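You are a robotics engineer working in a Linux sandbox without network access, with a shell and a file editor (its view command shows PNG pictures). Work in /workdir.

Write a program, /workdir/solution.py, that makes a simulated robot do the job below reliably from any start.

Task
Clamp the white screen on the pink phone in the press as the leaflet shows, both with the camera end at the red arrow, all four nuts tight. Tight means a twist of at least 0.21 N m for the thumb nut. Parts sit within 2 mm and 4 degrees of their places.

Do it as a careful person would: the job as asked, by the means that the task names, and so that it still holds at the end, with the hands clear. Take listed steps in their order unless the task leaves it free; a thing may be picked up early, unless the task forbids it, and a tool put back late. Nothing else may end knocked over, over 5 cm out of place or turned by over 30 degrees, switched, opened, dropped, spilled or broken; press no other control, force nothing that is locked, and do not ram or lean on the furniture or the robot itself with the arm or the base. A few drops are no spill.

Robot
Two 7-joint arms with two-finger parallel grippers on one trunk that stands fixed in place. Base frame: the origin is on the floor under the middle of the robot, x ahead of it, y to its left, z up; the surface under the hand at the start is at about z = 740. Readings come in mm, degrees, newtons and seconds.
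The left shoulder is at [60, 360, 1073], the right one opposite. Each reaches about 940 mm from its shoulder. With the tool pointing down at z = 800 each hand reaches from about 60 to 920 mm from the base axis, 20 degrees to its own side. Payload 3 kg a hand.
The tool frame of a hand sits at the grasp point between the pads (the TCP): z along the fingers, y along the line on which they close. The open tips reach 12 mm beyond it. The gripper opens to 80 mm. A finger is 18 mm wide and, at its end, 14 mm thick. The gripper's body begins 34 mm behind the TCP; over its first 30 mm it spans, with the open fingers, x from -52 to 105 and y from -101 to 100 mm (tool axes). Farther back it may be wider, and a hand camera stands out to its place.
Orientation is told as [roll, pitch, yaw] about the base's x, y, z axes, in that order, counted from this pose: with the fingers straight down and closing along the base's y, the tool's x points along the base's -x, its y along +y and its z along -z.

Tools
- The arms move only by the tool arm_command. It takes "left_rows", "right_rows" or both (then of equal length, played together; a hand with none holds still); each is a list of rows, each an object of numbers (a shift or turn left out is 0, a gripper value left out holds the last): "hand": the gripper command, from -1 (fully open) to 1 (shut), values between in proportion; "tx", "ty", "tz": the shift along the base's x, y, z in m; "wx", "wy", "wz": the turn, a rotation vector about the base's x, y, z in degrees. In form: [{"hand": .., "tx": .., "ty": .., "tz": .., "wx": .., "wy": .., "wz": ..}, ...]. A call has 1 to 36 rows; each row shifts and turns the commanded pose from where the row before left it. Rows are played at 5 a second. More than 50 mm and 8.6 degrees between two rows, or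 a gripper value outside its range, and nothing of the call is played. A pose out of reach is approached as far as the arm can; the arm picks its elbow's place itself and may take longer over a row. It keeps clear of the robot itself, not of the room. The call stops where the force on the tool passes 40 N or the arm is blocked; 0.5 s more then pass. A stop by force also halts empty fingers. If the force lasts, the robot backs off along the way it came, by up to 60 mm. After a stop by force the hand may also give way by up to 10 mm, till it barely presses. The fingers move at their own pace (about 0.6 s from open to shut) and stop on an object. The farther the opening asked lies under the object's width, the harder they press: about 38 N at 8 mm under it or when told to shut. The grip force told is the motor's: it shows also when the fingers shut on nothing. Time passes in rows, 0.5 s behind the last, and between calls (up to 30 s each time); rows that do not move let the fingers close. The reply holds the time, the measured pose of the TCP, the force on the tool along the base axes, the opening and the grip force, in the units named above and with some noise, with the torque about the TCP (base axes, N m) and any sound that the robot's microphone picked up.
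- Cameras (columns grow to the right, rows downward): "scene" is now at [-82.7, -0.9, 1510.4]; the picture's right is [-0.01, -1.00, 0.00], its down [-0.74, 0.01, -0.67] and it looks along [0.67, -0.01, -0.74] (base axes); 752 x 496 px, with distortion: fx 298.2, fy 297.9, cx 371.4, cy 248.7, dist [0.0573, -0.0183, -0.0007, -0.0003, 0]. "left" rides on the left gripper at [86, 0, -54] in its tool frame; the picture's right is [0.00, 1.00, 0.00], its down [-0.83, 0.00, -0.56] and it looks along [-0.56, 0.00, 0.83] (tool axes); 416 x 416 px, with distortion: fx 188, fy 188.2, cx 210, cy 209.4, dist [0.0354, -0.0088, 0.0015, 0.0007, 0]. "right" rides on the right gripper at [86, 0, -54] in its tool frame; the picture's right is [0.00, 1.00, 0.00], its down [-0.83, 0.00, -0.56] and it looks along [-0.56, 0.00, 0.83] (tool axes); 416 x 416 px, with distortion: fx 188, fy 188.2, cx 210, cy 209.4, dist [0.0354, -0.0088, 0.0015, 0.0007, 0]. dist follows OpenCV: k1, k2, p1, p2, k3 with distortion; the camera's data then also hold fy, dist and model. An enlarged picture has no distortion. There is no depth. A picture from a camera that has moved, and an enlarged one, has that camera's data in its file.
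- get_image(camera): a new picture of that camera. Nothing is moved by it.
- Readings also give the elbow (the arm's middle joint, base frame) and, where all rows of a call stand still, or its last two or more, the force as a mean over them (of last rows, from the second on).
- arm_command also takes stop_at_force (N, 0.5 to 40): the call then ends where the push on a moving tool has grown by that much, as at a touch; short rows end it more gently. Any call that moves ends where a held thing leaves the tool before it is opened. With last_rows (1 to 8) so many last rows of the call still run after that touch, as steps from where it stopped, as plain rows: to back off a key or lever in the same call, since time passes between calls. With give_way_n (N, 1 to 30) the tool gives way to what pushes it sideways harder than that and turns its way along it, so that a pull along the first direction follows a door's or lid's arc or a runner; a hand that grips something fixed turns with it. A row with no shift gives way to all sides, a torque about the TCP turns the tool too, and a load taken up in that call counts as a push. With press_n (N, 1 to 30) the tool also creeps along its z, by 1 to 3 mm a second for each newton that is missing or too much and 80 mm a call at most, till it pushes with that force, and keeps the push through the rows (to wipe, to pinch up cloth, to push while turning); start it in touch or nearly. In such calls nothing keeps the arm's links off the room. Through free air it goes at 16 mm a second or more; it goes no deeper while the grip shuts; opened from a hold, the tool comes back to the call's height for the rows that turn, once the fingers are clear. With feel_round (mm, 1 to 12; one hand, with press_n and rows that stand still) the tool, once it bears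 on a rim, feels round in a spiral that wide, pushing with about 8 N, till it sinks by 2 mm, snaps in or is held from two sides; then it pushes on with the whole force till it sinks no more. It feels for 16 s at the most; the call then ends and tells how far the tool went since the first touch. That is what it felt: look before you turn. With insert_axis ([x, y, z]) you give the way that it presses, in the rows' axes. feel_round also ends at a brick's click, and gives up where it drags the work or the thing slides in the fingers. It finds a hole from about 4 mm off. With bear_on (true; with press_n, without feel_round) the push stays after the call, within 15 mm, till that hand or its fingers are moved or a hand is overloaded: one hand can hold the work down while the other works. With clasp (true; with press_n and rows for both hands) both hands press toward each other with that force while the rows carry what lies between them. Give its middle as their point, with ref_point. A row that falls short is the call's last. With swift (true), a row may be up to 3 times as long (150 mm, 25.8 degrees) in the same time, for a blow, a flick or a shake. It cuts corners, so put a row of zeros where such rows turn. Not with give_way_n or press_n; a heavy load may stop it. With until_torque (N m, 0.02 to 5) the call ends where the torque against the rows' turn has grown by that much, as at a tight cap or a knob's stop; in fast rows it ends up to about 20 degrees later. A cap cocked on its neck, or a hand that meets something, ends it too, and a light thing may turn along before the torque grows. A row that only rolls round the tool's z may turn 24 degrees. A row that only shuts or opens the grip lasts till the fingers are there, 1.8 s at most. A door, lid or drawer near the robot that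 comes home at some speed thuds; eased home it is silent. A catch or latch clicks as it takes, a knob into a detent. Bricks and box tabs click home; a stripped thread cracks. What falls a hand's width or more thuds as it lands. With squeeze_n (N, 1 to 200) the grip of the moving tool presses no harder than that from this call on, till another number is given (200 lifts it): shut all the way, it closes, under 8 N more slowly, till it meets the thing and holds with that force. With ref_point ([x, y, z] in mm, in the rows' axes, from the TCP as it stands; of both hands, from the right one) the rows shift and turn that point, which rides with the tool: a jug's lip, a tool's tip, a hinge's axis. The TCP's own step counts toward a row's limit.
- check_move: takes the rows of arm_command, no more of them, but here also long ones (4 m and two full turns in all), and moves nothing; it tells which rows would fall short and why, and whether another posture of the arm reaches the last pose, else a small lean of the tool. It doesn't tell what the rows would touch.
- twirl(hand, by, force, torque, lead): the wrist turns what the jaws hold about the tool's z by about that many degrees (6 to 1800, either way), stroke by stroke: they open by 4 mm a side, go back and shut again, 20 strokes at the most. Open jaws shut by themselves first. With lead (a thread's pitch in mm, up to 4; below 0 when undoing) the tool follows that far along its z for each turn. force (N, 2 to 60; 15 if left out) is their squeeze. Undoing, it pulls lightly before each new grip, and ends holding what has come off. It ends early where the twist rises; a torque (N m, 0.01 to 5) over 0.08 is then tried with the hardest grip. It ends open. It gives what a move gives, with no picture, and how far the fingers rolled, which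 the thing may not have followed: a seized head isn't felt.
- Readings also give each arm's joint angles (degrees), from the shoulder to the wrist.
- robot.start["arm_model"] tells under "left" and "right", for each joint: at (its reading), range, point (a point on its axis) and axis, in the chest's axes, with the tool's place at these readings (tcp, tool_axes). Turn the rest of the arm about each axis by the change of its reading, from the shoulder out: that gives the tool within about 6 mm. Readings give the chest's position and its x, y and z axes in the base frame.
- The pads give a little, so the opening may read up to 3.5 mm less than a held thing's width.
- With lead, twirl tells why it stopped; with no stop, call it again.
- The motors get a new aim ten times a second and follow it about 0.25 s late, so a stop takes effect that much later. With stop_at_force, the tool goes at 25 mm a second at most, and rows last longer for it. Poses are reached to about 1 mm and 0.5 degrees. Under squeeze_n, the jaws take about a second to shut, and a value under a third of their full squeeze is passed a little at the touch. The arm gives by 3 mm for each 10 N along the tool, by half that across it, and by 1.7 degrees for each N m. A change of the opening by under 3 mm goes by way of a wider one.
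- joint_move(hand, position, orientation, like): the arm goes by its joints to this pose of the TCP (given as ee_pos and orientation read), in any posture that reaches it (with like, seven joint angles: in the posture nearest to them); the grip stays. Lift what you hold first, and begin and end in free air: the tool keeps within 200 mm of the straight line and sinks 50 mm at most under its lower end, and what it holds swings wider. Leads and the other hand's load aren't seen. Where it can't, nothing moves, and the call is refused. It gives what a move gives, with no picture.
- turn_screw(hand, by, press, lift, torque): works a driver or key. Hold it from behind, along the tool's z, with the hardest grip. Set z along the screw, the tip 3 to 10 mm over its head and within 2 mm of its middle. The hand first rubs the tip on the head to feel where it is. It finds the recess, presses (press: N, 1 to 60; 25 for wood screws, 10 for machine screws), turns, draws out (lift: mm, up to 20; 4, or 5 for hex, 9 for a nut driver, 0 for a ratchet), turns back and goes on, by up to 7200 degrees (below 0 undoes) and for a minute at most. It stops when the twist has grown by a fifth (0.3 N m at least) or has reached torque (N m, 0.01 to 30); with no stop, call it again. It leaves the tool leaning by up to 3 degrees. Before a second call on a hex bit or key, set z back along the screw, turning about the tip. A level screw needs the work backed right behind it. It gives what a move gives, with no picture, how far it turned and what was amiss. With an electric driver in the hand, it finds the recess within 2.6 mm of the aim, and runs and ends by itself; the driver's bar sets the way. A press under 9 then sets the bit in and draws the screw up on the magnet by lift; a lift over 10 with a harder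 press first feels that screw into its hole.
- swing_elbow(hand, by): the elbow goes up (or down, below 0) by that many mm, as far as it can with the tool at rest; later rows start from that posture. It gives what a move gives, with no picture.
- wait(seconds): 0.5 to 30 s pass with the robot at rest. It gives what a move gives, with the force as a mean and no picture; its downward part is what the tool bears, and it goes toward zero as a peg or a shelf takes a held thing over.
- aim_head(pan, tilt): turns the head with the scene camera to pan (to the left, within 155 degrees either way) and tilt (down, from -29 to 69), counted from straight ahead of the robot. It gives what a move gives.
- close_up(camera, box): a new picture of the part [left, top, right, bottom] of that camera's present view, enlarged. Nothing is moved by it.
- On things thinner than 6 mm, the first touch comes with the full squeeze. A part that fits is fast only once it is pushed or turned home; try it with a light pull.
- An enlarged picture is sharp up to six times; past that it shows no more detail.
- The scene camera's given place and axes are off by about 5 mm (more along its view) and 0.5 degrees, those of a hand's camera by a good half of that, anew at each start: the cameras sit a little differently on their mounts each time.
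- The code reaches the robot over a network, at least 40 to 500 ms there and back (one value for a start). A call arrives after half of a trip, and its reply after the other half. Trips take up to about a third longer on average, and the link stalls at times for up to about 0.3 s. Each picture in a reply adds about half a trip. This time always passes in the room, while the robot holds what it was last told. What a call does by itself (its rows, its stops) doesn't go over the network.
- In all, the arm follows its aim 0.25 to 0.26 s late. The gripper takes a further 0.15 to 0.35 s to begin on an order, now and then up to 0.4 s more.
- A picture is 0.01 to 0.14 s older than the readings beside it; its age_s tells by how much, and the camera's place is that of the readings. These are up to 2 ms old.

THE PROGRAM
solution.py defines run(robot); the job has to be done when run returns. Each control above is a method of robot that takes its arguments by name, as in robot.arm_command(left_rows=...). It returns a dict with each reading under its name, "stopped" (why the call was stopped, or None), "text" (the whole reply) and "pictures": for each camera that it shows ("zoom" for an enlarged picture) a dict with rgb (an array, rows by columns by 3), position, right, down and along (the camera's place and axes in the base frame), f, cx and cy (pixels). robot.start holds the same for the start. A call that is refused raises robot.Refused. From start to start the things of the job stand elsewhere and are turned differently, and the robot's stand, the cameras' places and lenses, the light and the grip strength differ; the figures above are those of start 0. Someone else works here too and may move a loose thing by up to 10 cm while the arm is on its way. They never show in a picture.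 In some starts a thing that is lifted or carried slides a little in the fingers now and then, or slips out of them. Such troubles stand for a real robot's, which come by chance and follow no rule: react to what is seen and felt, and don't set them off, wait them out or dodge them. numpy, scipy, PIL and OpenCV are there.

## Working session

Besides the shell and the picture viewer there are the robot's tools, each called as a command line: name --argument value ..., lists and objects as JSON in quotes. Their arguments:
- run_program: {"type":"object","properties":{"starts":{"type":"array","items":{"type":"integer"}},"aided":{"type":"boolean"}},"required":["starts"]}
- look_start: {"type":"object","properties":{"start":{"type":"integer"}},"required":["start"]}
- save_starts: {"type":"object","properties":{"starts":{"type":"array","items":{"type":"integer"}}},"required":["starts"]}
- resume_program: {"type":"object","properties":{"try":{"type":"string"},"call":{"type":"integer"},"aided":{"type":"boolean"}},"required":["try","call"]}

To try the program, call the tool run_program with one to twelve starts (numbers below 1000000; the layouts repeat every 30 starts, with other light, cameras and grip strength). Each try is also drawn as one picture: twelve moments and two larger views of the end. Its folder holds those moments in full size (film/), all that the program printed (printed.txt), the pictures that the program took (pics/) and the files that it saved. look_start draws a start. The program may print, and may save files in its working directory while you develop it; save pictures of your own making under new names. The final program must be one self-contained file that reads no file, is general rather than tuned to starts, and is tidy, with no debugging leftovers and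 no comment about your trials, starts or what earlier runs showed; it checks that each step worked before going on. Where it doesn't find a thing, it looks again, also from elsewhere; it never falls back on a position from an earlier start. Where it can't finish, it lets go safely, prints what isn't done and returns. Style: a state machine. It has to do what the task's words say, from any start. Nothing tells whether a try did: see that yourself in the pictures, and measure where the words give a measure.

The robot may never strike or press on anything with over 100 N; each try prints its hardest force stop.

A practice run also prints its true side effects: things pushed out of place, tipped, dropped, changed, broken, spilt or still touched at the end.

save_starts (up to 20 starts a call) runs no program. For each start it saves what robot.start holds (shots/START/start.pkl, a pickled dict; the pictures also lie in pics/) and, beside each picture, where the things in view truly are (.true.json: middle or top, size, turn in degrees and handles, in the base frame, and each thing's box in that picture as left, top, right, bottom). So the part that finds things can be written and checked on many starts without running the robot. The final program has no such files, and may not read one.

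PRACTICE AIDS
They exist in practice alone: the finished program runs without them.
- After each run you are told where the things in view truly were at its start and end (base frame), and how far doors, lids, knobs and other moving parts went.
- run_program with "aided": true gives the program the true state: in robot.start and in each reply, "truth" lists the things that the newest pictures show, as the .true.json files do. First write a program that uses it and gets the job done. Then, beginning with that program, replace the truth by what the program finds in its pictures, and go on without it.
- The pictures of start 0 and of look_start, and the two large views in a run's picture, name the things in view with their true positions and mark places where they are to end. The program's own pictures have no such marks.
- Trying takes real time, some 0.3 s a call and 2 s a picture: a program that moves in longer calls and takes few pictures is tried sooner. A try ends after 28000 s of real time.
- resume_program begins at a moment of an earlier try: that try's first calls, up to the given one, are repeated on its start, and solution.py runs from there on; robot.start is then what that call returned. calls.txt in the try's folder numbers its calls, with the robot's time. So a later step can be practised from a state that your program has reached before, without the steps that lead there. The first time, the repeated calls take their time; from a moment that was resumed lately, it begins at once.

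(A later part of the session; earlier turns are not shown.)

```bash
cd /workdir/dev; wc -l p*.py; cat p1_geometry.py
```

```text
   310 p1_geometry.py
   619 p2_vision.py
   294 p3_arm.py
   977 p4_job.py
  2200 total
"""Clamp the screen on the phone in the screen press, in the order of the leaflet.

Lengths are in mm, angles in degrees, forces in N; poses are in the robot's base frame
unless a name says otherwise.
"""
import copy
import dataclasses
import enum
import functools
import itertools
import math
from dataclasses import dataclass

import cv2
import numpy as np
from scipy.ndimage import map_coordinates, maximum_filter1d
from scipy.optimize import least_squares, linear_sum_assignment
from scipy.spatial import ConvexHull
from scipy.spatial.transform import Rotation


# --------------------------------------------------------------------------- geometry

X, Y, Z = np.eye(3)


def turn(rotation_vector):
    return cv2.Rodrigues(np.radians(np.array(rotation_vector, float)))[0]


def wrap(angle, period=360.0):
    return (angle + period / 2) % period - period / 2


def unit(vectors):
    return vectors / np.maximum(np.linalg.norm(vectors, axis=-1, keepdims=True), 1e-9)


def angle_between(a, b):
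    return math.degrees(math.acos(max(-1.0, min(1.0, np.dot(a, b)))))


class Pose:
    """A rigid placement. `pose * other` chains two poses or carries points."""

    def __init__(self, p=(0, 0, 0), R=None):
        self.p = np.array(p, float)
        self.R = np.eye(3) if R is None else np.array(R, float)

    @staticmethod
    def level(x, y, z, yaw):
        return Pose((x, y, z), turn(Z * yaw))

    def __mul__(self, other):
        if isinstance(other, Pose):
            return Pose(self * other.p, self.R @ other.R)
        return np.asarray(other, float) @ self.R.T + self.p

    def inverse(self):
        return Pose(-self.R.T @ self.p, self.R.T)

    def moved(self, shift=(0, 0, 0), rotation=(0, 0, 0)):
        """Shifted, and turned about its own origin, along the axes of the outer frame."""
        return Pose(self.p + shift, turn(rotation) @ self.R)

    def at_height(self, z):
        return Pose((self.p[0], self.p[1], z), self.R)

    def rotation_to(self, other):
        return Rotation.from_matrix(other.R @ self.R.T).as_rotvec(degrees=True)

    def gap_to(self, other):
        return float(np.linalg.norm(other.p[:2] - self.p[:2]))

    @property
    def yaw(self):
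        return math.degrees(math.atan2(self.R[1, 0], self.R[0, 0]))

    @property
    def tilt(self):
        return angle_between(self.R[:, 2], Z)


class Solid:
    """A convex body, given by its corners."""

    def __init__(self, corners):
        self.corners = np.array(corners, float)
        hull = ConvexHull(self.corners)
        self.planes = np.unique(hull.equations.round(6), axis=0)
        self.edges = []
        for i, neighbours in enumerate(hull.neighbors):
            for j in neighbours:
                one, other = hull.equations[i, :3], hull.equations[j, :3]
                if i < j and one @ other < 0.999:
                    a, b = np.intersect1d(hull.simplices[i], hull.simplices[j])
                    self.edges.append((self.corners[a], self.corners[b], one, other))

    def at(self, pose):
        placed = copy.copy(self)
        normals = self.planes[..., :3] @ pose.R.T
        placed.corners = pose * self.corners
        placed.planes = np.concatenate([normals, self.planes[..., 3:] - normals @ pose.p[:, None]], axis=-1)
        return placed

    def first_hit(self, eye, points, grown=0.0):
        """Where the ray from the eye (0) through each point (1) enters; inf if it misses."""
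        start = self.planes[:, :3] @ eye + self.planes[:, 3] - grown
        rate = (points - eye) @ self.planes[:, :3].T
        rate[np.abs(rate) < 1e-9] = 1e-9
        crossing = -start / rate
        enter = np.where(rate < 0, crossing, -np.inf).max(axis=1)
        leave = np.where(rate > 0, crossing, np.inf).min(axis=1)
        return np.where((enter < leave) & (leave > 0), enter, np.inf)


class Cluster:
    """Several solids, stacked so that their gaps to others can be worked out at once."""

    def __init__(self, solids):
        def stacked(arrays):
            most = max(len(array) for array in arrays)
            return np.array([np.resize(array, (most, array.shape[1])) for array in arrays])

        self.corners = stacked([solid.corners for solid in solids])
        self.planes = stacked([solid.planes for solid in solids])

    at = Solid.at

    def gaps_across_faces(self, other):
        heights = self.planes[..., :3].reshape(-1, 3) @ other.corners.transpose(1, 2, 0)
        return (heights.min(axis=0).reshape(*self.planes.shape[:2], -1) + self.planes[..., 3:]).max(axis=1)

    def clearance(self, other):
        """A lower bound of the gap between two clusters; below 0 if they may overlap."""
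        return np.maximum(self.gaps_across_faces(other), other.gaps_across_faces(self).T).min()


def prism(outline, low, high):
    return Solid([(x, y, z) for x, y in outline for z in (low, high)])


def rectangle(half_x, half_y, x=0.0, y=0.0):
    return [(x + sx * half_x, y + sy * half_y) for sx, sy in ((1, 1), (-1, 1), (-1, -1), (1, -1))]


def rounded_rectangle(half_x, half_y, radius):
    return rectangle(half_x, half_y - radius) + rectangle(half_x - radius, half_y)


def circle(radius, x=0.0, y=0.0, sides=12, phase=0.0):
    angles = np.radians(phase + np.arange(sides) * 360 / sides)
    return list(zip(x + radius * np.cos(angles), y + radius * np.sin(angles)))


def drawn(outline, z):
    """The edges of a figure on a face that looks up."""
    corners = [np.array([x, y, z], float) for x, y in outline]
    return [(a, b, Z, Z) for a, b in zip(corners, corners[1:] + corners[:1])]


class Shape:
    """A thing as convex solids, with sample points on the edges that a camera can find."""

    def __init__(self, solids, edges=None, spacing=2.0, yellow=False):
        self.solids, self.yellow = solids, yellow
        self.corners = np.vstack([solid.corners for solid in solids])
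        self.low, self.high = self.corners.min(axis=0), self.corners.max(axis=0)
        self.middle = (self.low + self.high) / 2
        self.radius = np.linalg.norm(self.high - self.low) / 2
        if edges is None:
            edges = [edge for solid in solids for edge in solid.edges]
        samples = []
        for a, b, one, other in edges:
            length = np.linalg.norm(b - a)
            count = max(1, int((length - 2) / spacing))
            for offset in (np.arange(count) - (count - 1) / 2) * spacing:
                samples.append(((a + b) / 2 + offset * unit(b - a), unit(b - a), one, other))
        self.points, self.tangents, self.face_a, self.face_b = np.array(samples).transpose(1, 0, 2)

    def at(self, pose):
        return [solid.at(pose) for solid in self.solids]


# --------------------------------------------------------------------------- the kit

ROUGH_TABLE_Z = 740.0
SIGNS = ((1, 1), (-1, 1), (-1, -1), (1, -1))

# The press: origin in the middle of its top face, x towards the red arrow.
PRESS_THICKNESS = 14.0
SOCKETS = [(64.0 * sx, 31.0 * sy) for sx, sy in SIGNS]
SOCKET_DEPTH = 5.0
STOP_TOP = 26.0
POSTS = [(30.0 * sx, 48.0 * sy) for sx, sy in SIGNS]
POST_HEIGHT = 55.0
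ARROW = [(79.5, 12.0), (79.5, -12.0), (92.3, 0.0)]
PRESS_SLAB = prism(rounded_rectangle(95, 65, 6), -PRESS_THICKNESS, 0)
POST_SOLIDS = [prism(circle(radius, x, y), 0, height) for x, y in POSTS
               for radius, height in ((5.5, 30), (4.0, POST_HEIGHT))]


def long_edges(solid):
    """The level edges of a slab, without its rounded corners."""
    return [edge for edge in solid.edges
            if abs(edge[0][2] - edge[1][2]) < 0.1 and np.linalg.norm(edge[0] - edge[1]) > 12]


def slab(half_width, thickness, radius, marks=()):
    body = prism(rounded_rectangle(62, half_width, radius), 0, thickness)
    return Shape([body], long_edges(body) + [e for mark in marks for e in drawn(mark, thickness)], 2.5)


def corner_stop():
    """A square foot with two walls, on its +x and +y sides, bevelled at the top."""
    profile = ((10, 5), (10, 31), (1, 31), (-1.5, 26), (-1.5, 5))
    wall = np.array([(x, y, z) for x, z in profile for y in (-10, 10)], float)
    foot = prism(rectangle(9.85, 9.85), 0.6, 5)
    return Shape([foot, Solid(wall), Solid(wall[:, [1, 0, 2]])], spacing=1.5, yellow=True)


def press_shape(empty_sockets, outline=True):
    edges = [edge for x, y in empty_sockets for edge in drawn(rectangle(10.25, 10.25, x, y), 0)]
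    if outline:
        edges += [edge for edge in long_edges(PRESS_SLAB) if edge[0][2] == 0] + drawn(ARROW, 0)
    return Shape([PRESS_SLAB] + POST_SOLIDS, edges)


# The parts: origin in the middle of the underside, x towards the camera end.
SHAPES = {
    "corner stop": corner_stop(),
    "black pad": slab(29, 5, 6),
    "phone": slab(29, 8, 7, [rectangle(33, 17.9, -12, -6.1), rectangle(16, 16.9, 40.6, -7.1)]),
    "screen": slab(29, 3, 7, [rectangle(48.8, 26, -1, 0)]),
    "red pad": slab(29, 5, 6),
    "pressure plate": slab(29, 10, 6),
    "clamp bar": slab(10, 10, 0.5, [circle(4.8, x) for x in (-48, 48)]),
    "thumb nut": Shape([prism(circle(13.8, phase=15), 5, 14), prism(circle(8, phase=15), 0, 5)], spacing=1.2, yellow=True),
}
LAYERS = ("black pad", "phone", "screen", "red pad", "pressure plate")
SMALL_PARTS = ("corner stop", "thumb nut")


def face(middle, ends, half_width, end_start):
    """Coloured fields of a top face: (colour, half length, half width, x and y of the middle)."""
    return [(middle, 20, 0.4 * half_width, 0, 0)] + [
        (ends, (60.5 - end_start) / 2, 0.7 * half_width, sign * (60.5 + end_start) / 2, 0) for sign in (1, -1)]


FACES = {
    "black pad": face("dark", "dark", 29, 52),
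    "phone": face("dark", "pink", 29, 57.5),
    "screen": face("dark", "light", 29, 52),
    "red pad": face("red", "red", 29, 52),
    "pressure plate": face("light", "light", 29, 52),
    "clamp bar": face("blue", "blue", 10, 54),
}

# The flat parts are laid out on risers, on thin boards.
BOARD_THICKNESS = 8.0
RISER_HEIGHT = 15.0
TRAY_HEIGHT = 72.0

# The leaflet: origin in the middle of its foot, leaning away along x.
LEAFLET_SIZE = (420.0, 300.0)
LEAFLET_LEAN = 30.0
LEAFLET_FOOT = 5.0
LEAFLET_ROWS = (7.9, 95.1, 182.3, 269.5)
LEAFLET_COLUMNS = (-200.6, -100.3, 0.0, 100.3, 200.6)


def on_leaflet(across, up):
    lean = math.radians(LEAFLET_LEAN)
    across, up = np.broadcast_arrays(across, up)
    return np.stack([up * math.sin(lean), across, LEAFLET_FOOT + up * math.cos(lean)], axis=-1).reshape(-1, 3)


LEAFLET_FACE = on_leaflet(np.array([[-0.5], [0.5]]) * LEAFLET_SIZE[0], np.array([0, LEAFLET_SIZE[1]]))
LEAFLET = Solid(np.vstack([LEAFLET_FACE, LEAFLET_FACE * (1, 1, 0)]))


# --------------------------------------------------------------------------- the gripper

TOOL_DOWN = np.diag([-1.0, 1.0, -1.0])
FINGER_TIP = 12.0
MOUNT = Pose((86, 0, -54), np.array([[0, 1, 0], [-0.8271, 0, -0.5621], [-0.5621, 0, 0.8271]]).T)
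PALM = [
    Solid([(x, y, z) for z, half in ((-34, 19), (-100, 32)) for x, y in rectangle(half, 102)]),
    prism(rectangle(13, 18, x=-40), -86, -44),
    prism(circle(90), -310, -100),
]
CAMERA_BODY = prism(rectangle(19, 15, x=87), -90, -36)


@functools.cache
def fingers(opening):
    """Both fingers in the tool's frame, each as its pad and its shank."""
    solids = []
    for side in (1, -1):
        def ring(z, half_x, inner, outer):
            return [(x, side * (opening / 2 + y), z) for x in (-half_x, half_x) for y in (inner, outer)]
        solids.append(Solid(ring(FINGER_TIP, 9, 0, 14) + ring(-7, 9, 0, 15)))
        solids.append(Solid(ring(-7, 9, 6, 15) + ring(-26, 11, 10, 27) + ring(-34, 11, 10, 27)))
    return solids


@functools.cache
def gripper(opening):
    return Cluster(fingers(opening) + PALM + [CAMERA_BODY])
```

```bash
cd /workdir/dev; cat p3_arm.py
```

```text
# --------------------------------------------------------------------------- the arms

class Setback(Exception):
    """A step did not work out, and the work has to be looked at afresh."""


def tool_pose(x, y, z, yaw, lean=(0, 0, 0)):
    """The tool pointing down, turned by yaw and then leant by a rotation vector."""
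    return Pose((x, y, z), turn(lean) @ turn(Z * yaw) @ TOOL_DOWN)


def yaw_and_lean(tool):
    (xx, yx, zx), (xy, yy, zy), (_, _, zz) = tool.R.tolist()
    level = max(math.hypot(zx, zy), 1e-9)
    lean = np.array([zy, -zx, 0.0]) * (math.degrees(math.atan2(level, -zz)) / level)
    return math.degrees(math.atan2(-xy - yx, yy - xx)), lean


class Link:
    """The robot, with its newest readings."""

    def __init__(self, robot):
        self.robot = robot
        self.readings = dict(robot.start)

    def call(self, control, **arguments):
        try:
            reply = getattr(self.robot, control)(**arguments)
        except self.robot.Refused as refusal:
            raise Setback(f"{control} was refused: {refusal}") from refusal
        self.readings.update(reply)
        return reply

    def close_up(self, camera, lens, points):
        """An enlarged picture of that part of a camera's view which holds these points."""
        pixels = lens.project(points)
        low, high = pixels.min(axis=0), pixels.max(axis=0)
        half = lens.size / 2 * np.clip(((high - low) / lens.size).max(), 0.17, 0.995)
        middle = np.clip((low + high) / 2, half, lens.size - half)
        box = [int(value) for value in (*(middle - half), *(middle + half))]
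        return self.call("close_up", camera=camera, box=box)["pictures"]["zoom"]


class SceneCamera:
    """The camera in the head."""

    AIMS = (None, (0, 48), (-12, 56), (12, 42))

    def __init__(self, link):
        self.link = link
        self.lens = View(link.robot.start["pictures"]["scene"])
        self.correction = Pose()

    def views_of(self, points):
        """Views of these points: with the head as it is, then turned other ways."""
        for aim in self.AIMS:
            if aim:
                self.link.call("aim_head", pan=aim[0], tilt=aim[1])
                self.lens = View(self.link.call("get_image", camera="scene")["pictures"]["scene"])
            view = View(self.link.close_up("scene", self.lens, points))
            view.pose = view.pose * self.correction
            yield view

    def correct(self, seen, true):
        """Takes out the camera's error, given where it saw a thing and where that truly is."""
        camera = self.lens.pose
        self.correction = camera.inverse() * true * seen.inverse() * camera * self.correction


class Arm:
    """One arm with its gripper and its camera."""

    STILL = {"tx": 0.0}
    TURN_STEP = 8.0
    ROLL_STEP = 23.5
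    REACH = 795.0
    WRIST_RANGE = (-192.0, 102.0)
    EASY_JOINTS = [9.0, 3.0, 5.0, 125.0, 0.0, 51.0, 15.0]

    def __init__(self, link, name):
        self.link, self.name = link, name
        self.side = 1 if name == "left" else -1
        self.shoulder = np.array([60.0, 360.0 * self.side])
        self.lens = View(link.robot.start["pictures"][name])
        self.mount = MOUNT
        self.grey = None
        self.parked = False
        self.failed_poses = []

    def reading(self, what):
        return self.link.readings[f"{self.name}_{what}"]

    @property
    def pose(self):
        rotation = Rotation.from_euler("xyz", self.reading("orientation"), degrees=True)
        return Pose(self.reading("ee_pos"), rotation.as_matrix() @ TOOL_DOWN)

    @property
    def opening(self):
        return self.reading("width")

    def bearing(self, tool):
        offset = tool.p[:2] - self.shoulder
        return math.degrees(math.atan2(offset[1], offset[0]))

    def wrist_angle(self, tool):
        """About what the last joint reads with the tool at this pose."""
        return wrap(self.side * (yaw_and_lean(tool)[0] - self.bearing(tool)) + 45) - 45

    def stretch(self, tool):
        return float(np.linalg.norm((tool * (0, 0, -200))[:2] - self.shoulder))

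    def reaches(self, tool):
        low, high = self.WRIST_RANGE
        return low < self.wrist_angle(tool) < high and 250 < self.stretch(tool) < self.REACH

    def within_reach(self, tool):
        """The pose, drawn towards the shoulder if it is too far out."""
        shortfall = max(0.0, self.stretch(tool) - self.REACH + 15)
        return tool.moved(shortfall * unit(np.append(self.shoulder - tool.p[:2], 0)))

    def rows_between(self, start, goal, step):
        """A straight line that begins and ends gently, turning the way round that the wrist can follow."""
        yaws = [self.bearing(tool) + self.side * self.wrist_angle(tool) for tool in (start, goal)]
        leans = [yaw_and_lean(tool)[1] for tool in (start, goal)]
        angle = abs(yaws[1] - yaws[0]) + np.linalg.norm(leans[1] - leans[0])
        count = max(1, math.ceil(np.linalg.norm(goal.p - start.p) / step), math.ceil(angle / self.TURN_STEP))
        paces = np.ones(count) if count < 3 else np.array([1, 2, *[3] * (count - 2), 2, 1])
        way = [tool_pose(*(start.p + s * (goal.p - start.p)), yaws[0] + s * (yaws[1] - yaws[0]),
                         leans[0] + s * (leans[1] - leans[0])) for s in [0, *np.cumsum(paces) / paces.sum()]]
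        return [dict(zip(("tx", "ty", "tz", "wx", "wy", "wz"),
                         map(float, (*(b.p - a.p) / 1000, *a.rotation_to(b)))))
                for a, b in zip(way, way[1:])]

    def play(self, rows, **options):
        """Plays the rows; tells why they were stopped, or None."""
        self.parked = False
        expected = self.pose.p
        for first in range(0, len(rows), 36):
            if np.linalg.norm(self.pose.p - expected) > 10:
                return "a row fell short"
            batch = rows[first:first + 36]
            stopped = self.link.call("arm_command", **{f"{self.name}_rows": batch}, **options)["stopped"]
            if stopped:
                return stopped
            expected = expected + [1000 * sum(row.get(axis, 0) for row in batch) for axis in ("tx", "ty", "tz")]
        return None

    def move(self, *goals, step=40.0, **options):
        poses = [self.pose, *goals]
        rows = [row for a, b in zip(poses, poses[1:]) for row in self.rows_between(a, b, step)]
        return self.play(rows + [self.STILL], **options)

    def travel(self, goal, height, step=40.0):
        """Goes to the goal by way of a safe height."""
        for _ in range(2):
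            way = [pose.at_height(height) for pose in (self.pose, goal) if pose.p[2] < height - 3]
            stopped = self.move(*way, goal, step=step)
            if stopped:
                break
            if np.linalg.norm(self.pose.p - goal.p) < 8 and np.linalg.norm(self.pose.rotation_to(goal)) < 4:
                return
        if not stopped:
            self.failed_poses.append(goal)
        raise Setback(f"the {self.name} hand did not get where it was sent ({stopped or 'out of reach'})")

    def lower(self, goal, guarded=20.0):
        """Goes down to the goal, feeling for a touch on the last stretch; tells why it stopped short."""
        if self.pose.p[2] > goal.p[2] + guarded + 5:
            stopped = self.move(goal.moved(Z * guarded), step=20.0)
            if stopped:
                return stopped
        return self.settle(goal)

    def settle(self, goal):
        """Feels its way to a nearby goal, making up for any miss; tells why it stopped short."""
        for _ in range(3):
            stopped = self.move(goal, step=5.0, stop_at_force=7)
            if stopped or np.linalg.norm(self.pose.p - goal.p) < 1.3:
                break
        return stopped

    def rise(self, height, step=15.0):
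        """Goes straight up."""
        if self.pose.p[2] < height - 1:
            stopped = self.move(self.pose.at_height(height), step=step)
            if stopped:
                raise Setback(f"the {self.name} hand was stopped on its way up ({stopped})")

    def set_opening(self, opening):
        self.play([{"hand": float(np.clip(1 - opening / 40, -1, 1))}] + [self.STILL] * 2)

    def shut(self, squeeze=200):
        return self.play([{"hand": 1.0}] + [self.STILL] * 2, squeeze_n=squeeze)

    def held_width(self):
        """The width of what the fingers are shut on, or 0."""
        if self.reading("grasp_force") < 5:
            self.play([self.STILL] * 4)
        return self.opening + 1 if self.reading("grasp_force") >= 5 and self.opening > 2 else 0.0

    def grips(self, width):
        return abs(self.held_width() - width) < 4

    def feel_into(self, force, reach):
        """Presses down, feeling round for the way in."""
        self.play([self.STILL] * 10, press_n=force, feel_round=reach, insert_axis=[0, 0, -1])

    def screw(self, angle, step, sinking=0.0, **options):
        """Turns the upright tool clockwise, as seen from above, by so many degrees a row."""
        count = max(1, math.ceil(abs(angle) / step))
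        return self.play([{"wz": -angle / count, "tz": -sinking / count / 1000}] * count + [self.STILL], **options)

    def wind_up(self, angle):
        """Turns the upright tool back, if the wrist has no room to screw on by this angle."""
        low, high = self.WRIST_RANGE
        wrist = self.wrist_angle(self.pose)
        room = wrist - low if self.side > 0 else high - wrist
        if room < angle + 5:
            self.screw(room - angle - 6, self.ROLL_STEP)

    def park(self, height):
        """Goes aside, out of the other arm's way and out of the scene camera's sight of the work."""
        if not self.parked:
            rest = tool_pose(450, 460 * self.side, 1020, 0)
            self.travel(rest, height)
            self.link.call("joint_move", hand=self.name, position=rest.p.tolist(), orientation=[0, 0, 0],
                           like=self.EASY_JOINTS)
            self.parked = True

    def look(self, points, hidden_by=()):
        """A view of these points from the hand's camera."""
        self.lens.pose = self.pose * self.mount
        picture = self.link.close_up(self.name, self.lens, points)
        own = [solid.at(self.pose) for solid in fingers(round(self.opening)) + PALM]
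        return View(picture, self.pose * self.mount, own + list(hidden_by), self.grey)


def box_round(pose, shape, margin):
    """The corners of a box that holds a shape with a margin round it."""
    spare = np.array([margin, margin, 1.0])
    return pose * np.array(list(itertools.product(*zip(shape.low - spare, shape.high + spare))))


def square_round(pose, half_x, half_y, margin=0.0):
    return pose * np.array([(x, y, 0) for x, y in rectangle(half_x + margin, half_y + margin)])


# Yaw, pitch, height and forward offset of the tool over the press.
CALIBRATION_SIGHTS = ((0, 0, 115, 44), (0, 22, 105, 86), (-60, -14, 125, 13), (-140, 0, 115, 44))


def calibrate_camera(arm, press):
    """Finds how the hand's camera sits on its mount, from several sights of the empty press.

    Returns the pose of the press, which is measured along with it.
    """
    views, tools, seen = [], [], []
    for yaw, pitch, height, offset in CALIBRATION_SIGHTS:
        facing = Pose.level(*press.p, yaw * arm.side)
        tool = arm.within_reach(facing * tool_pose(offset, 0, height, 0, Y * pitch))
        arm.travel(tool, press.p[2] + 115)
        views.append(arm.look(square_round(press, 80, 45, margin=8 if views else 22)))
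        tools.append(arm.pose)
        fits = [fit_pose(views[-1:], press_shape(SOCKETS), press.moved(Z * rise), on_table(20, 4),
                         freedoms((0, 0, 4), (1, 1, 0))) for rise in (0, 6, -6, 12, -12)]
        seen.append(max(fits, key=lambda fit: fit[1])[0])
        press = Pose.level(*seen[0].p, seen[0].yaw)
    shape = press_shape(SOCKETS, outline=False)
    probes = [EdgeProbe(view, shape, pose, 0.8).find() for view, pose in zip(views, seen)]

    def unpack(values):
        return MOUNT * Pose(values[:3], turn(values[3:6])), press.moved(values[6:9], Z * values[9])

    def residuals(values):
        mount, pose = unpack(values)
        errors = [probe.errors(pose, tool * mount) for probe, tool in zip(probes, tools)]
        return np.concatenate(errors + [values[:6] * (0.05, 0.05, 0.05, 0.3, 0.3, 0.3)])

    values = np.zeros(10)
    for scale in (1.0, 0.2, 0.15):
        values = least_squares(residuals, values, loss="soft_l1", f_scale=scale).x
        mount, pose = unpack(values)
        for view, tool in zip(views, tools):
            view.pose = tool * mount
        probes = [EdgeProbe(view, shape, pose, 0.8).find() for view in views]
    errors = np.abs(residuals(values))
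    print('calib', arm.name, values.round(2), pose.p.round(2), round(pose.yaw, 2), len(errors), np.median(errors).round(3))
    if len(errors) < 300 or np.median(errors) > 0.3:
        raise Setback(f"the {arm.name} camera could not be calibrated on the press")
    arm.mount, arm.grey = mount, np.median([view.grey for view in views], axis=0)
    return pose
```

```bash
cd /workdir/dev; sed -n 1,520p p4_job.py
```

```text
# --------------------------------------------------------------------------- the bench

@dataclass(eq=False)
class Seat:
    """Where a part belongs, in the frame of the press, and the height of the rim it goes in by."""
    name: str
    pose: Pose
    rim: float


def leaflet_steps():
    """The seats of each step of the leaflet, in order."""
    steps = [[Seat("corner stop", Pose.level(x, y, -SOCKET_DEPTH, 90 * i), 0.0) for i, (x, y) in enumerate(SOCKETS)]]
    z = 0.0
    for name in LAYERS:
        steps.append([Seat(name, Pose((0, 0, z)), STOP_TOP)])
        z += SHAPES[name].high[2]
    steps.append([Seat("clamp bar", Pose.level(x, 0, z, 90), POST_HEIGHT) for x, y in POSTS if y > 0])
    z += SHAPES["clamp bar"].high[2]
    steps.append([Seat("thumb nut", Pose((x, y, z)), POST_HEIGHT) for x, y in POSTS])
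    return steps


def likenesses(name):
    """The turns after which a part fits its seat just the same."""
    step = {"corner stop": 360, "phone": 360, "screen": 360, "thumb nut": 30}.get(name, 180)
    return [Pose.level(0, 0, 0, yaw) for yaw in range(0, 360, step)]


class Bench:
    """What is known of the things on the table."""

    def __init__(self):
        self.steps = leaflet_steps()
        self.press = None
        self.leaflet = None
        self.loose = []
        self.homes = []
        self.filled = {}

    @property
    def table_z(self):
        return self.press.p[2] - PRESS_THICKNESS

    @property
    def safe_z(self):
        """A height of the TCP at which whatever it holds passes over everything."""
        return (self.press.p[2] if self.press else ROUGH_TABLE_Z + PRESS_THICKNESS) + POST_HEIGHT + 54

    @property
    def support_heights(self):
        return self.table_z + np.array([RISER_HEIGHT, 0, BOARD_THICKNESS])

    def open_seats(self):
        """The empty seats of the first step that is not done."""
        empty = ([seat for seat in step if seat not in self.filled] for step in self.steps)
        return next((seats for seats in empty if seats), [])

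    def empty_sockets(self):
        return [socket for socket, seat in zip(SOCKETS, self.steps[0]) if seat not in self.filled]

    def missing(self, name):
        return sum(seat.name == name and seat not in self.filled for step in self.steps for seat in step)

    def unknown(self, name):
        """How many parts of this name are neither fitted nor known to lie somewhere."""
        return max(0, self.missing(name) - sum(part.name == name for part in self.loose))

    def fitted(self):
        return [Part(seat.name, self.press * pose) for seat, pose in self.filled.items()]

    def solids(self, without=None):
        """The posts and the parts."""
        parts = [part for part in self.fitted() + self.loose if part is not without]
        return [post.at(self.press) for post in POST_SOLIDS] + [s for part in parts for s in part.shape.at(part.pose)]

    def slab(self):
        """The body of the press, so far as it hides things."""
        return PRESS_SLAB.at(self.press.moved(-Z))

    def tray(self):
        """Room that is left to the tray, beyond the board that holds the bars."""
        homes = [home for home in self.homes if home.name in ("red pad", "pressure plate", "clamp bar")]
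        if not homes:
            return []
        pose = homes[0].pose.at_height(self.table_z)
        outward = -np.sign((pose.inverse() * self.press.p)[0])
        return [prism(rectangle(150, 450, x=outward * 240), 0, TRAY_HEIGHT).at(pose)]

    def walls(self, without=None):
        """What the gripper has to keep well away from."""
        parts = [part for part in self.fitted() if part.name not in LAYERS]
        parts += [part for part in self.loose if part is not without]
        return ([post.at(self.press) for post in POST_SOLIDS] + [LEAFLET.at(self.leaflet)] + self.tray()
                + [solid for part in parts for solid in part.shape.at(part.pose)])

    def floors(self):
        """What the fingertips may all but touch, beginning with the table."""
        boards = [prism(rectangle(75, home.shape.high[1] + 22), 0, BOARD_THICKNESS).at(home.pose.at_height(self.table_z))
                  for home in self.homes if home.name not in SMALL_PARTS]
        layers = [prism(rectangle(62, 60), 0, part.shape.high[2]).at(part.pose)
                  for part in self.fitted() if part.name in LAYERS]
        table = prism(rectangle(2000, 2000), self.table_z - 500, self.table_z)
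        return [table, PRESS_SLAB.at(self.press)] + boards + layers

    def may_hold_parts(self, place):
        """Whether a place is on the near side of the leaflet and not far from the press."""
        x, y, _ = self.leaflet.inverse() * place
        behind_leaflet = x > 0 and abs(y) < LEAFLET_SIZE[0] / 2 + 60
        return not behind_leaflet and np.linalg.norm((place - self.press.p)[:2]) < 480

    def after(self, plans):
        """The bench as it will be once these plans are carried out."""
        later = copy.copy(self)
        later.filled = {**self.filled, **{plan.seat: plan.seat.pose for plan in plans}}
        later.loose = [part for part in self.loose if all(part is not plan.part for plan in plans)]
        return later

    def seat_of(self, part):
        """The open seat that a part already sits in (a nut: whose post it is on), or None."""
        for seat, likeness in itertools.product(self.open_seats(), likenesses(part.name)):
            error = (self.press * seat.pose * likeness).inverse() * part.pose
            if part.name == "thumb nut":
                seated = np.linalg.norm(error.p[:2]) < 3 and -3 < error.p[2] < 11 and error.tilt < 10
            else:
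                seated = np.linalg.norm(error.p) < 2 and abs(error.yaw) < 4 and error.tilt < 3
            if seated and seat.name == part.name:
                return seat
        return None

    def rests(self, part, tilt=0):
        """Free poses with this tilt for putting a part down: where its like lay at first, or between those."""
        if part.name in SMALL_PARTS:
            others = Cluster(self.solids(without=part) + self.floors()[1:])
            homes = [home.pose.p for home in self.homes if home.name in SMALL_PARTS]
            spots = [(a + b) / 2 for a, b in itertools.combinations_with_replacement(homes, 2)]
            spots.sort(key=lambda spot: -Cluster(part.shape.at(Pose(spot))).clearance(others))
            places = []
            for spot in spots:
                if len(places) < 7 and all(np.linalg.norm(spot - place) > 45 for place in places):
                    places.append(spot)
            rotations = [rotation for rotation in RESTING_TURNS[part.name] if np.abs(rotation).max() == tilt]
            poses = [resting_pose(part.name, rotation, x, y, self.table_z, yaw)
                     for x, y, _ in places for rotation in rotations for yaw in range(0, 360, 45)]
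        else:
            poses = [home.pose * turned for home in self.homes for turned in (Pose(), HALF_TURN)
                     if home.name not in SMALL_PARTS and home.shape.high[1] >= part.shape.high[1] and tilt == 0]
            others = Cluster(self.solids(without=part))
        return [pose for pose in poses if Cluster(part.shape.at(pose)).clearance(others) > 12]


# --------------------------------------------------------------------------- planning grips

@dataclass(frozen=True)
class Handle:
    """How a part is gripped.

    The pads close along one of the axes in its own frame; the spare ones serve only once it has toppled.
    The bite is how far the fingertips reach past its top; the first is the surest.
    If it has to be put down for a new grip, it may be let go at a tilt from which it falls into place.
    """
    axes: list
    spare_axes: list
    release_tilt: float
    bites: tuple
    pitches: tuple = (0, 10, -10, 20, -20)
    rolls: tuple = (0,)


def spokes(first, step):
    return [turn(Z * angle) @ X for angle in range(first, 360, step)]


HANDLES = {
    "corner stop": Handle(spokes(0, 90), [Z, -Z, *spokes(135, 180)], 16.0, (14.0,),
                          (0, 10, -10, 20, -20, 30, -30), (0, 10, -10)),
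    "thumb nut": Handle(spokes(0, 30), [Z, -Z], 16.0, (11.5, 9.0), (0, 7, -7, 14, -14, 21, -21, 28, -28)),
    "clamp bar": Handle([Y, -Y], [Z, -Z], 70.0, (9.5, 7.0), rolls=(0, 8, -8, 15, -15)),
    **{name: Handle([Y, -Y], [Z, -Z], 70.0, (10.0, 8.0, 6.0, 4.4, 2.4)) for name in LAYERS},
}
FINGER_PLAY = 5.0
NUT_WIDTH = 26.7
NUT_OPENING = NUT_WIDTH + 2 * FINGER_PLAY

# A toppled stop or nut is taken with the tool leaning steeply one way, and set upright with it leaning the other.
TOPPLED_PITCHES = (0, 44, -44, 50, -50)
TOPPLED_OFFSETS = list(itertools.product((0, 3.5, -3.5, 6.5, -6.5, 9.5, -9.5), (3.5, 6.5, 9.5, 12.0)))
EASY_LEAN = 30.0


def closing_lines(part, axes, steepest):
    """Those axes that lie level enough, each with its slope and the upright tool that closes along it."""
    for axis in axes:
        across = part.pose.R @ axis
        slope = 90 - angle_between(across, Z)
        if abs(slope) <= steepest:
            yield axis, slope, tool_pose(*part.middle, math.degrees(math.atan2(across[1], across[0])) - 90)


def plain_grips(part):
    """The poses of the tool at which the fingers can shut on a part, each with what speaks against it."""
    handle = HANDLES[part.name]
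    if part.toppled:
        yield from righting_grips(part) if part.name in SMALL_PARTS else ()
        return
    for axis, slope, facing in closing_lines(part, handle.axes, 35):
        rolls = handle.rolls + (-float(np.clip(slope, -16, 16)),) * (abs(slope) > 4)
        for pitch, roll, bite in itertools.product(handle.pitches, rolls, handle.bites):
            tool = facing * Pose(-Z * part.shape.middle[2], turn(Y * pitch) @ turn(X * roll))
            least_bite = bite - abs(part.pose.R @ axis @ tool.R[:, 2]) * np.ptp(part.shape.corners @ axis) / 2
            if least_bite > 2:
                yield (handle.bites[0] - least_bite) / 2, tool * Pose(Z * (bite - FINGER_TIP))


def righting_grips(part):
    """The grips on a toppled stop or nut."""
    handle = HANDLES[part.name]
    for doubt, axes in ((0, handle.axes), (2, handle.spare_axes)):
        for _, slope, facing in closing_lines(part, axes, 35):
            squared = facing * Pose(R=turn(-X * np.clip(slope, -16, 16)))
            for pitch, (aside, up) in itertools.product(TOPPLED_PITCHES, TOPPLED_OFFSETS):
                yield (doubt + (aside ** 2 + up ** 2) / 25 + abs(slope) / 10,
                       squared * Pose((aside, 0, -up), turn(Y * pitch)))


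def rescue_grips(part):
    """The grips that get a flat part out of a corner: shallow, off its middle, or on its upper edge."""
    _, half_width, thickness = part.shape.high
    for axis, slope, facing in closing_lines(part, [Y, -Y, Z, -Z], 55):
        rolls = [roll for roll in range(-30, 31, 10) if abs(slope + roll) < (30 if axis[2] else 16)]
        for roll, pitch, offset in itertools.product(rolls, (0, 20, -20), (0, 16, -16, 32, -32)):
            tool = facing * Pose(R=turn(Y * pitch) @ turn(X * roll))
            section = np.array([(offset, y, z) for y in (-half_width, half_width) for z in (0, thickness)])
            faces = (tool.inverse() * part.pose * section[np.argsort(section @ axis)]).reshape(2, 2, 3)
            tops, bottoms = np.array([face[np.argsort(face[:, 2])] for face in faces]).transpose(1, 0, 2)
            for bite in (3.0, 5.0, 8.0, 12.0):
                x, y, _ = tops.mean(axis=0) + unit((bottoms - tops).mean(axis=0)) * min(bite, 2 * half_width) / 2
                yield (12 / bite + abs(offset) / 10 + abs(slope + roll) / 5,
                       tool * Pose((x, y, tops[:, 2].max() + bite - FINGER_TIP)))


def gripped_axis(name, held):
    return max(HANDLES[name].axes + HANDLES[name].spare_axes, key=lambda axis: axis @ held.R[1])


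def gripped_width(name, held):
    return float(np.ptp(SHAPES[name].corners @ gripped_axis(name, held)))


def opening_round(name, held):
    return round(gripped_width(name, held) + 2 * FINGER_PLAY)


def as_held(part, tool):
    """A part's pose in the tool's frame once the pads have squared and centred it."""
    loose = tool.inverse() * part.pose
    axis = gripped_axis(part.name, loose)
    normal = loose.R @ axis
    if part.name in LAYERS and not axis[2]:
        rotation = Z * (90 - math.degrees(math.atan2(normal[1], normal[0])))
    else:
        rotation = unit(np.cross(normal, Y)) * angle_between(normal, Y)
    squared = twisted(loose, 7 * Z, np.append(np.zeros(3), rotation))
    return squared.moved(-Y * (squared * part.shape.middle))


def overhang(name, held):
    """How far the fingertips stand out under a flat part that is held across its width."""
    if name in SMALL_PARTS or gripped_axis(name, held)[2]:
        return 0.0
    tips = np.vstack([finger.corners for finger in fingers(opening_round(name, held))])
    return max(0.0, 0.3 - (held.inverse() * tips)[:, 2].min())


def tool_for(name, held, goal, slack=0.0):
    """The tool's pose that brings a held part as near to the goal as the fingertips allow.

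    To spare the tool a steep lean, the part may be left tilted by up to the slack.
    """
    lean = yaw_and_lean(goal * held.inverse())[1]
    tilt = min(slack, np.linalg.norm(lean) - EASY_LEAN)
    if tilt > 0:
        tilted = Part(name, goal.moved(rotation=-tilt * unit(lean)))
        goal = tilted.pose.moved(Z * (Part(name, goal).heights.min() - tilted.heights.min()))
    return (goal * held.inverse()).moved(Z * overhang(name, held))


@dataclass
class Plan:
    """Which hand takes which part by which grip, for a seat or else to put it down for a better grip."""
    cost: float
    arm: Arm
    part: Part
    grip: Pose
    seat: Seat = None
    rest: Pose = None

    @property
    def width(self):
        return gripped_width(self.part.name, self.grip.inverse())

    @property
    def opening(self):
        return opening_round(self.part.name, self.grip.inverse())


class Planner:
    """Weighs the ways of moving one kind of part by reach and by the room round the gripper."""

    LEAST_ROOM = 1.5

    def __init__(self, bench, arms, name, grips=plain_grips):
        self.bench, self.arms, self.name, self.grips = bench, arms, name, grips
        self.slack = HANDLES[name].release_tilt
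        self.floors = Cluster(bench.floors())
        self.walls = functools.cache(lambda part: Cluster(bench.walls(without=part)))
        self.pickings = functools.cache(self.find_pickings)

    def arm_cost(self, arm, tool):
        """What speaks against this pose for the arm, whatever stands round it."""
        if not arm.reaches(tool):
            return math.inf
        failed = sum(tool.gap_to(pose) < 15 and np.linalg.norm(tool.rotation_to(pose)) < 8 for pose in arm.failed_poses)
        return (angle_between(tool.R[:, 2], -Z) / 10 + ((arm.wrist_angle(tool) + 45) / 130) ** 4 + 2 * failed
                + max(0.0, arm.stretch(tool) - 745) / 20 + max(0.0, -arm.side * tool.p[1] - 120) / 50)

    def room_cost(self, tool, opening, part):
        """What speaks against this pose for the things that stand round the gripper."""
        hand = gripper(opening).at(tool)
        below = hand.clearance(self.floors)
        beside = hand.clearance(self.walls(part)) if below > -0.5 else 0.0
        return max(0.0, 9 - beside) / 2 + max(0.0, 1.8 - below) if beside >= self.LEAST_ROOM else math.inf

    def pose_cost(self, arm, tool, opening, part=None):
        return self.arm_cost(arm, tool) + self.room_cost(tool, opening, part)

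    def find_pickings(self, part, start):
        """The ways to take a part from a pose, cheapest first: cost, arm, grip and how it is then held."""
        ways, lying = [], Part(self.name, start)
        for doubt, tool in self.grips(lying):
            arms = [arm for arm in self.arms if arm.reaches(tool)]
            opening = opening_round(self.name, tool.inverse() * start)
            if arms and (cost := doubt + self.room_cost(tool, opening, part)) < math.inf:
                held = as_held(lying, tool)
                ways += [(cost + self.arm_cost(arm, tool) + 0.7 * arm.parked, arm, start.inverse() * tool, held)
                         for arm in arms]
        return sorted(ways, key=lambda way: way[0])

    def placing(self, arm, held, goals, part, slack=0.0, limit=math.inf):
        """The cheapest of the goals for a part that is held so: its cost and the goal, or None."""
        goals = [goal for goal in goals if angle_between(goal.R[2] @ held.R.T, -Z) < max(TOPPLED_PITCHES) + slack]
        tools = [tool_for(self.name, held, goal, slack) for goal in goals]
        opening, best = opening_round(self.name, held), (limit, None)
        for cost, i in sorted((self.arm_cost(arm, tool), i) for i, tool in enumerate(tools)):
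            if cost < best[0] and (cost := cost + self.room_cost(tools[i], opening, part)) < best[0]:
                best = (cost, goals[i])
        return best

    def seat_goals(self, seat):
        return [self.bench.press * seat.pose * likeness for likeness in likenesses(self.name)]

    def transfer(self, part, start, goals, slack=0.0):
        """The cheapest way to take a part from one pose to any of the goals."""
        best = Plan(math.inf, None, part, None)
        for cost, arm, grip, held in self.pickings(part, start):
            if cost < best.cost:
                onward, goal = self.placing(arm, held, goals, part, slack, best.cost - cost)
                if goal:
                    best = Plan(cost + onward, arm, part, grip, rest=goal)
        return best

    def direct(self, parts, seats):
        """The first move of the cheapest way of sharing the parts out to the seats, or None.

        A move that the other ones would make harder comes before them.
        """
        table = [[dataclasses.replace(self.transfer(part, part.pose, self.seat_goals(seat)), seat=seat, rest=None)
                  for seat in seats] for part in parts]
        costs = np.minimum([[plan.cost for plan in row] for row in table], 100.0)
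        plans = [table[i][j] for i, j in zip(*linear_sum_assignment(costs)) if table[i][j].cost < math.inf]

        def rank(plan):
            later = Planner(self.bench.after([other for other in plans if other is not plan]), self.arms, self.name)
            cost_later = later.transfer(plan.part, plan.part.pose, self.seat_goals(plan.seat)).cost
            return plan.cost - 3 * max(0.0, min(cost_later, 100.0) - plan.cost)

        return min(plans, key=rank, default=None)

    def by_way_of(self, part, rests, goals, slack):
        """A move to one of the rests from which a second move leads on to one of the goals, or None."""
        firsts = [self.transfer(part, part.pose, [rest], self.slack) for rest in rests]
        firsts = sorted((plan for plan in firsts if plan.cost < math.inf), key=lambda plan: plan.cost)
        both = (dataclasses.replace(plan, cost=plan.cost + self.transfer(part, plan.rest, goals, slack).cost)
                for plan in firsts)
        feasible = itertools.islice((plan for plan in both if plan.cost < math.inf), 12)
        return min(feasible, key=lambda plan: plan.cost, default=None)

    def best_plan(self, parts, seats):
        """The next move: to a seat, else to a rest from which the fewest further moves are needed; or None."""
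        upright = [part for part in parts if not part.toppled]
        if upright and (plan := self.direct(upright, seats)):
            return plan
        seated = [goal for seat in seats for goal in self.seat_goals(seat)]
        for tilt, part in itertools.product((0, 90, 180), parts):
            goals, slack = (self.bench.rests(part, tilt - 90), self.slack) if tilt else (seated, 0.0)
            if plan := self.by_way_of(part, self.bench.rests(part, tilt), goals, slack):
                return plan
        if self.name in SMALL_PARTS:
            return None
        rescuer = Planner(self.bench, self.arms, self.name, rescue_grips)
        plans = [rescuer.transfer(part, part.pose, self.bench.rests(part), self.slack) for part in parts]
        return min((plan for plan in plans if plan.cost < math.inf), key=lambda plan: plan.cost, default=None)


# --------------------------------------------------------------------------- the job

THREAD_PITCH = 1.25
NUT_LEAD_IN = 6.0
NUT_GRIP_HEIGHT = 16.5
CARRY_STEP = 25.0
STROKE = 280.0
SNUG_TORQUE = 0.13
TIGHT_TORQUE = 0.23
AMPLE_TORQUE = 0.33


class State(enum.Enum):
    FIND_PRESS = enum.auto()
    CALIBRATE = enum.auto()
    FIND_LEAFLET = enum.auto()
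    SURVEY = enum.auto()
    LOOK_NEARBY = enum.auto()
    SEARCH = enum.auto()
    CHOOSE = enum.auto()
    APPROACH = enum.auto()
    GRASP = enum.auto()
    CARRY = enum.auto()
    INSERT = enum.auto()
    PUT_DOWN = enum.auto()
    RETURN_TO_NUT = enum.auto()
    RUN_NUT_DOWN = enum.auto()
    CHECK_SEAT = enum.auto()
    TIGHTEN = enum.auto()
    RECOVER = enum.auto()
    FINISH = enum.auto()
    END = enum.auto()


class Job:
    """The state machine: each state is the method of its name, and returns the next state."""

    MOST_SETBACKS = 30
    MOST_SETBACKS_IN_A_ROW = 8
    MOST_STATES = 500
    MOST_ROUNDS = 6
    HANDLING = (State.CHOOSE, State.APPROACH, State.GRASP, State.CARRY, State.INSERT, State.PUT_DOWN,
                State.CHECK_SEAT, State.RETURN_TO_NUT, State.RUN_NUT_DOWN)

    def __init__(self, robot):
        self.link = Link(robot)
        self.arms = [Arm(self.link, "left"), Arm(self.link, "right")]
        self.scene = SceneCamera(self.link)
        self.bench = Bench()
        self.plan = None
        self.held = None
        self.goal = None
        self.insertions = 0
        self.twists = {self.bench.steps[-1][i]: [] for i in (0, 2, 1, 3)}
        self.ghosts = []
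        self.setbacks = []
        self.failed_in = None

    def run(self):
        state = State.FIND_PRESS
        for count in itertools.count():
            if state is State.END:
                return
            try:
                state = getattr(self, state.name.lower())()
            except Setback as setback:
                print(f"Setback in {state.name}: {setback}")
                weight = 3 if state is State.SEARCH else 1
                self.setbacks += [len(self.bench.filled) - len(self.slack_nuts())] * weight
                self.failed_in = state
                state = State.END if state is State.FINISH else State.RECOVER
            if state is State.CHOOSE and count > self.MOST_STATES:
                state = State.FINISH

    # Looking over the bench

    def find_press(self):
        self.take_turn(None)
        ahead = Pose((620, -30, ROUGH_TABLE_Z + PRESS_THICKNESS))
        for view in self.scene.views_of(square_round(ahead, 280, 340)):
            self.bench.press = find_press(view, ahead.p, 380, SOCKETS)
            if self.bench.press:
                return State.CALIBRATE
        raise Setback("the press is not in sight")

    def calibrate(self):
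        bench, poses = self.bench, [self.bench.press]
        for arm in reversed(self.arms):
            self.take_turn(arm)
            poses.append(calibrate_camera(arm, poses[-1]))
        if poses[1].gap_to(poses[2]) > 1.5 or abs(poses[1].p[2] - poses[2].p[2]) > 2:
            raise Setback("the two hands do not see the press at one place")
        self.scene.correct(poses[0], poses[2])
        bench.press = poses[2].at_height((poses[1].p[2] + poses[2].p[2]) / 2)
        return State.FIND_LEAFLET

    def find_leaflet(self):
        bench = self.bench
        self.take_turn(None)
        for view in self.scene.views_of(bench.press.p + np.array([(80, 360, 0), (80, -360, 0), (330, 0, 270)])):
            bench.leaflet = find_leaflet(view, bench.press)
            if bench.leaflet:
                return State.SURVEY
        raise Setback("the leaflet is not in sight")

    def survey(self):
```

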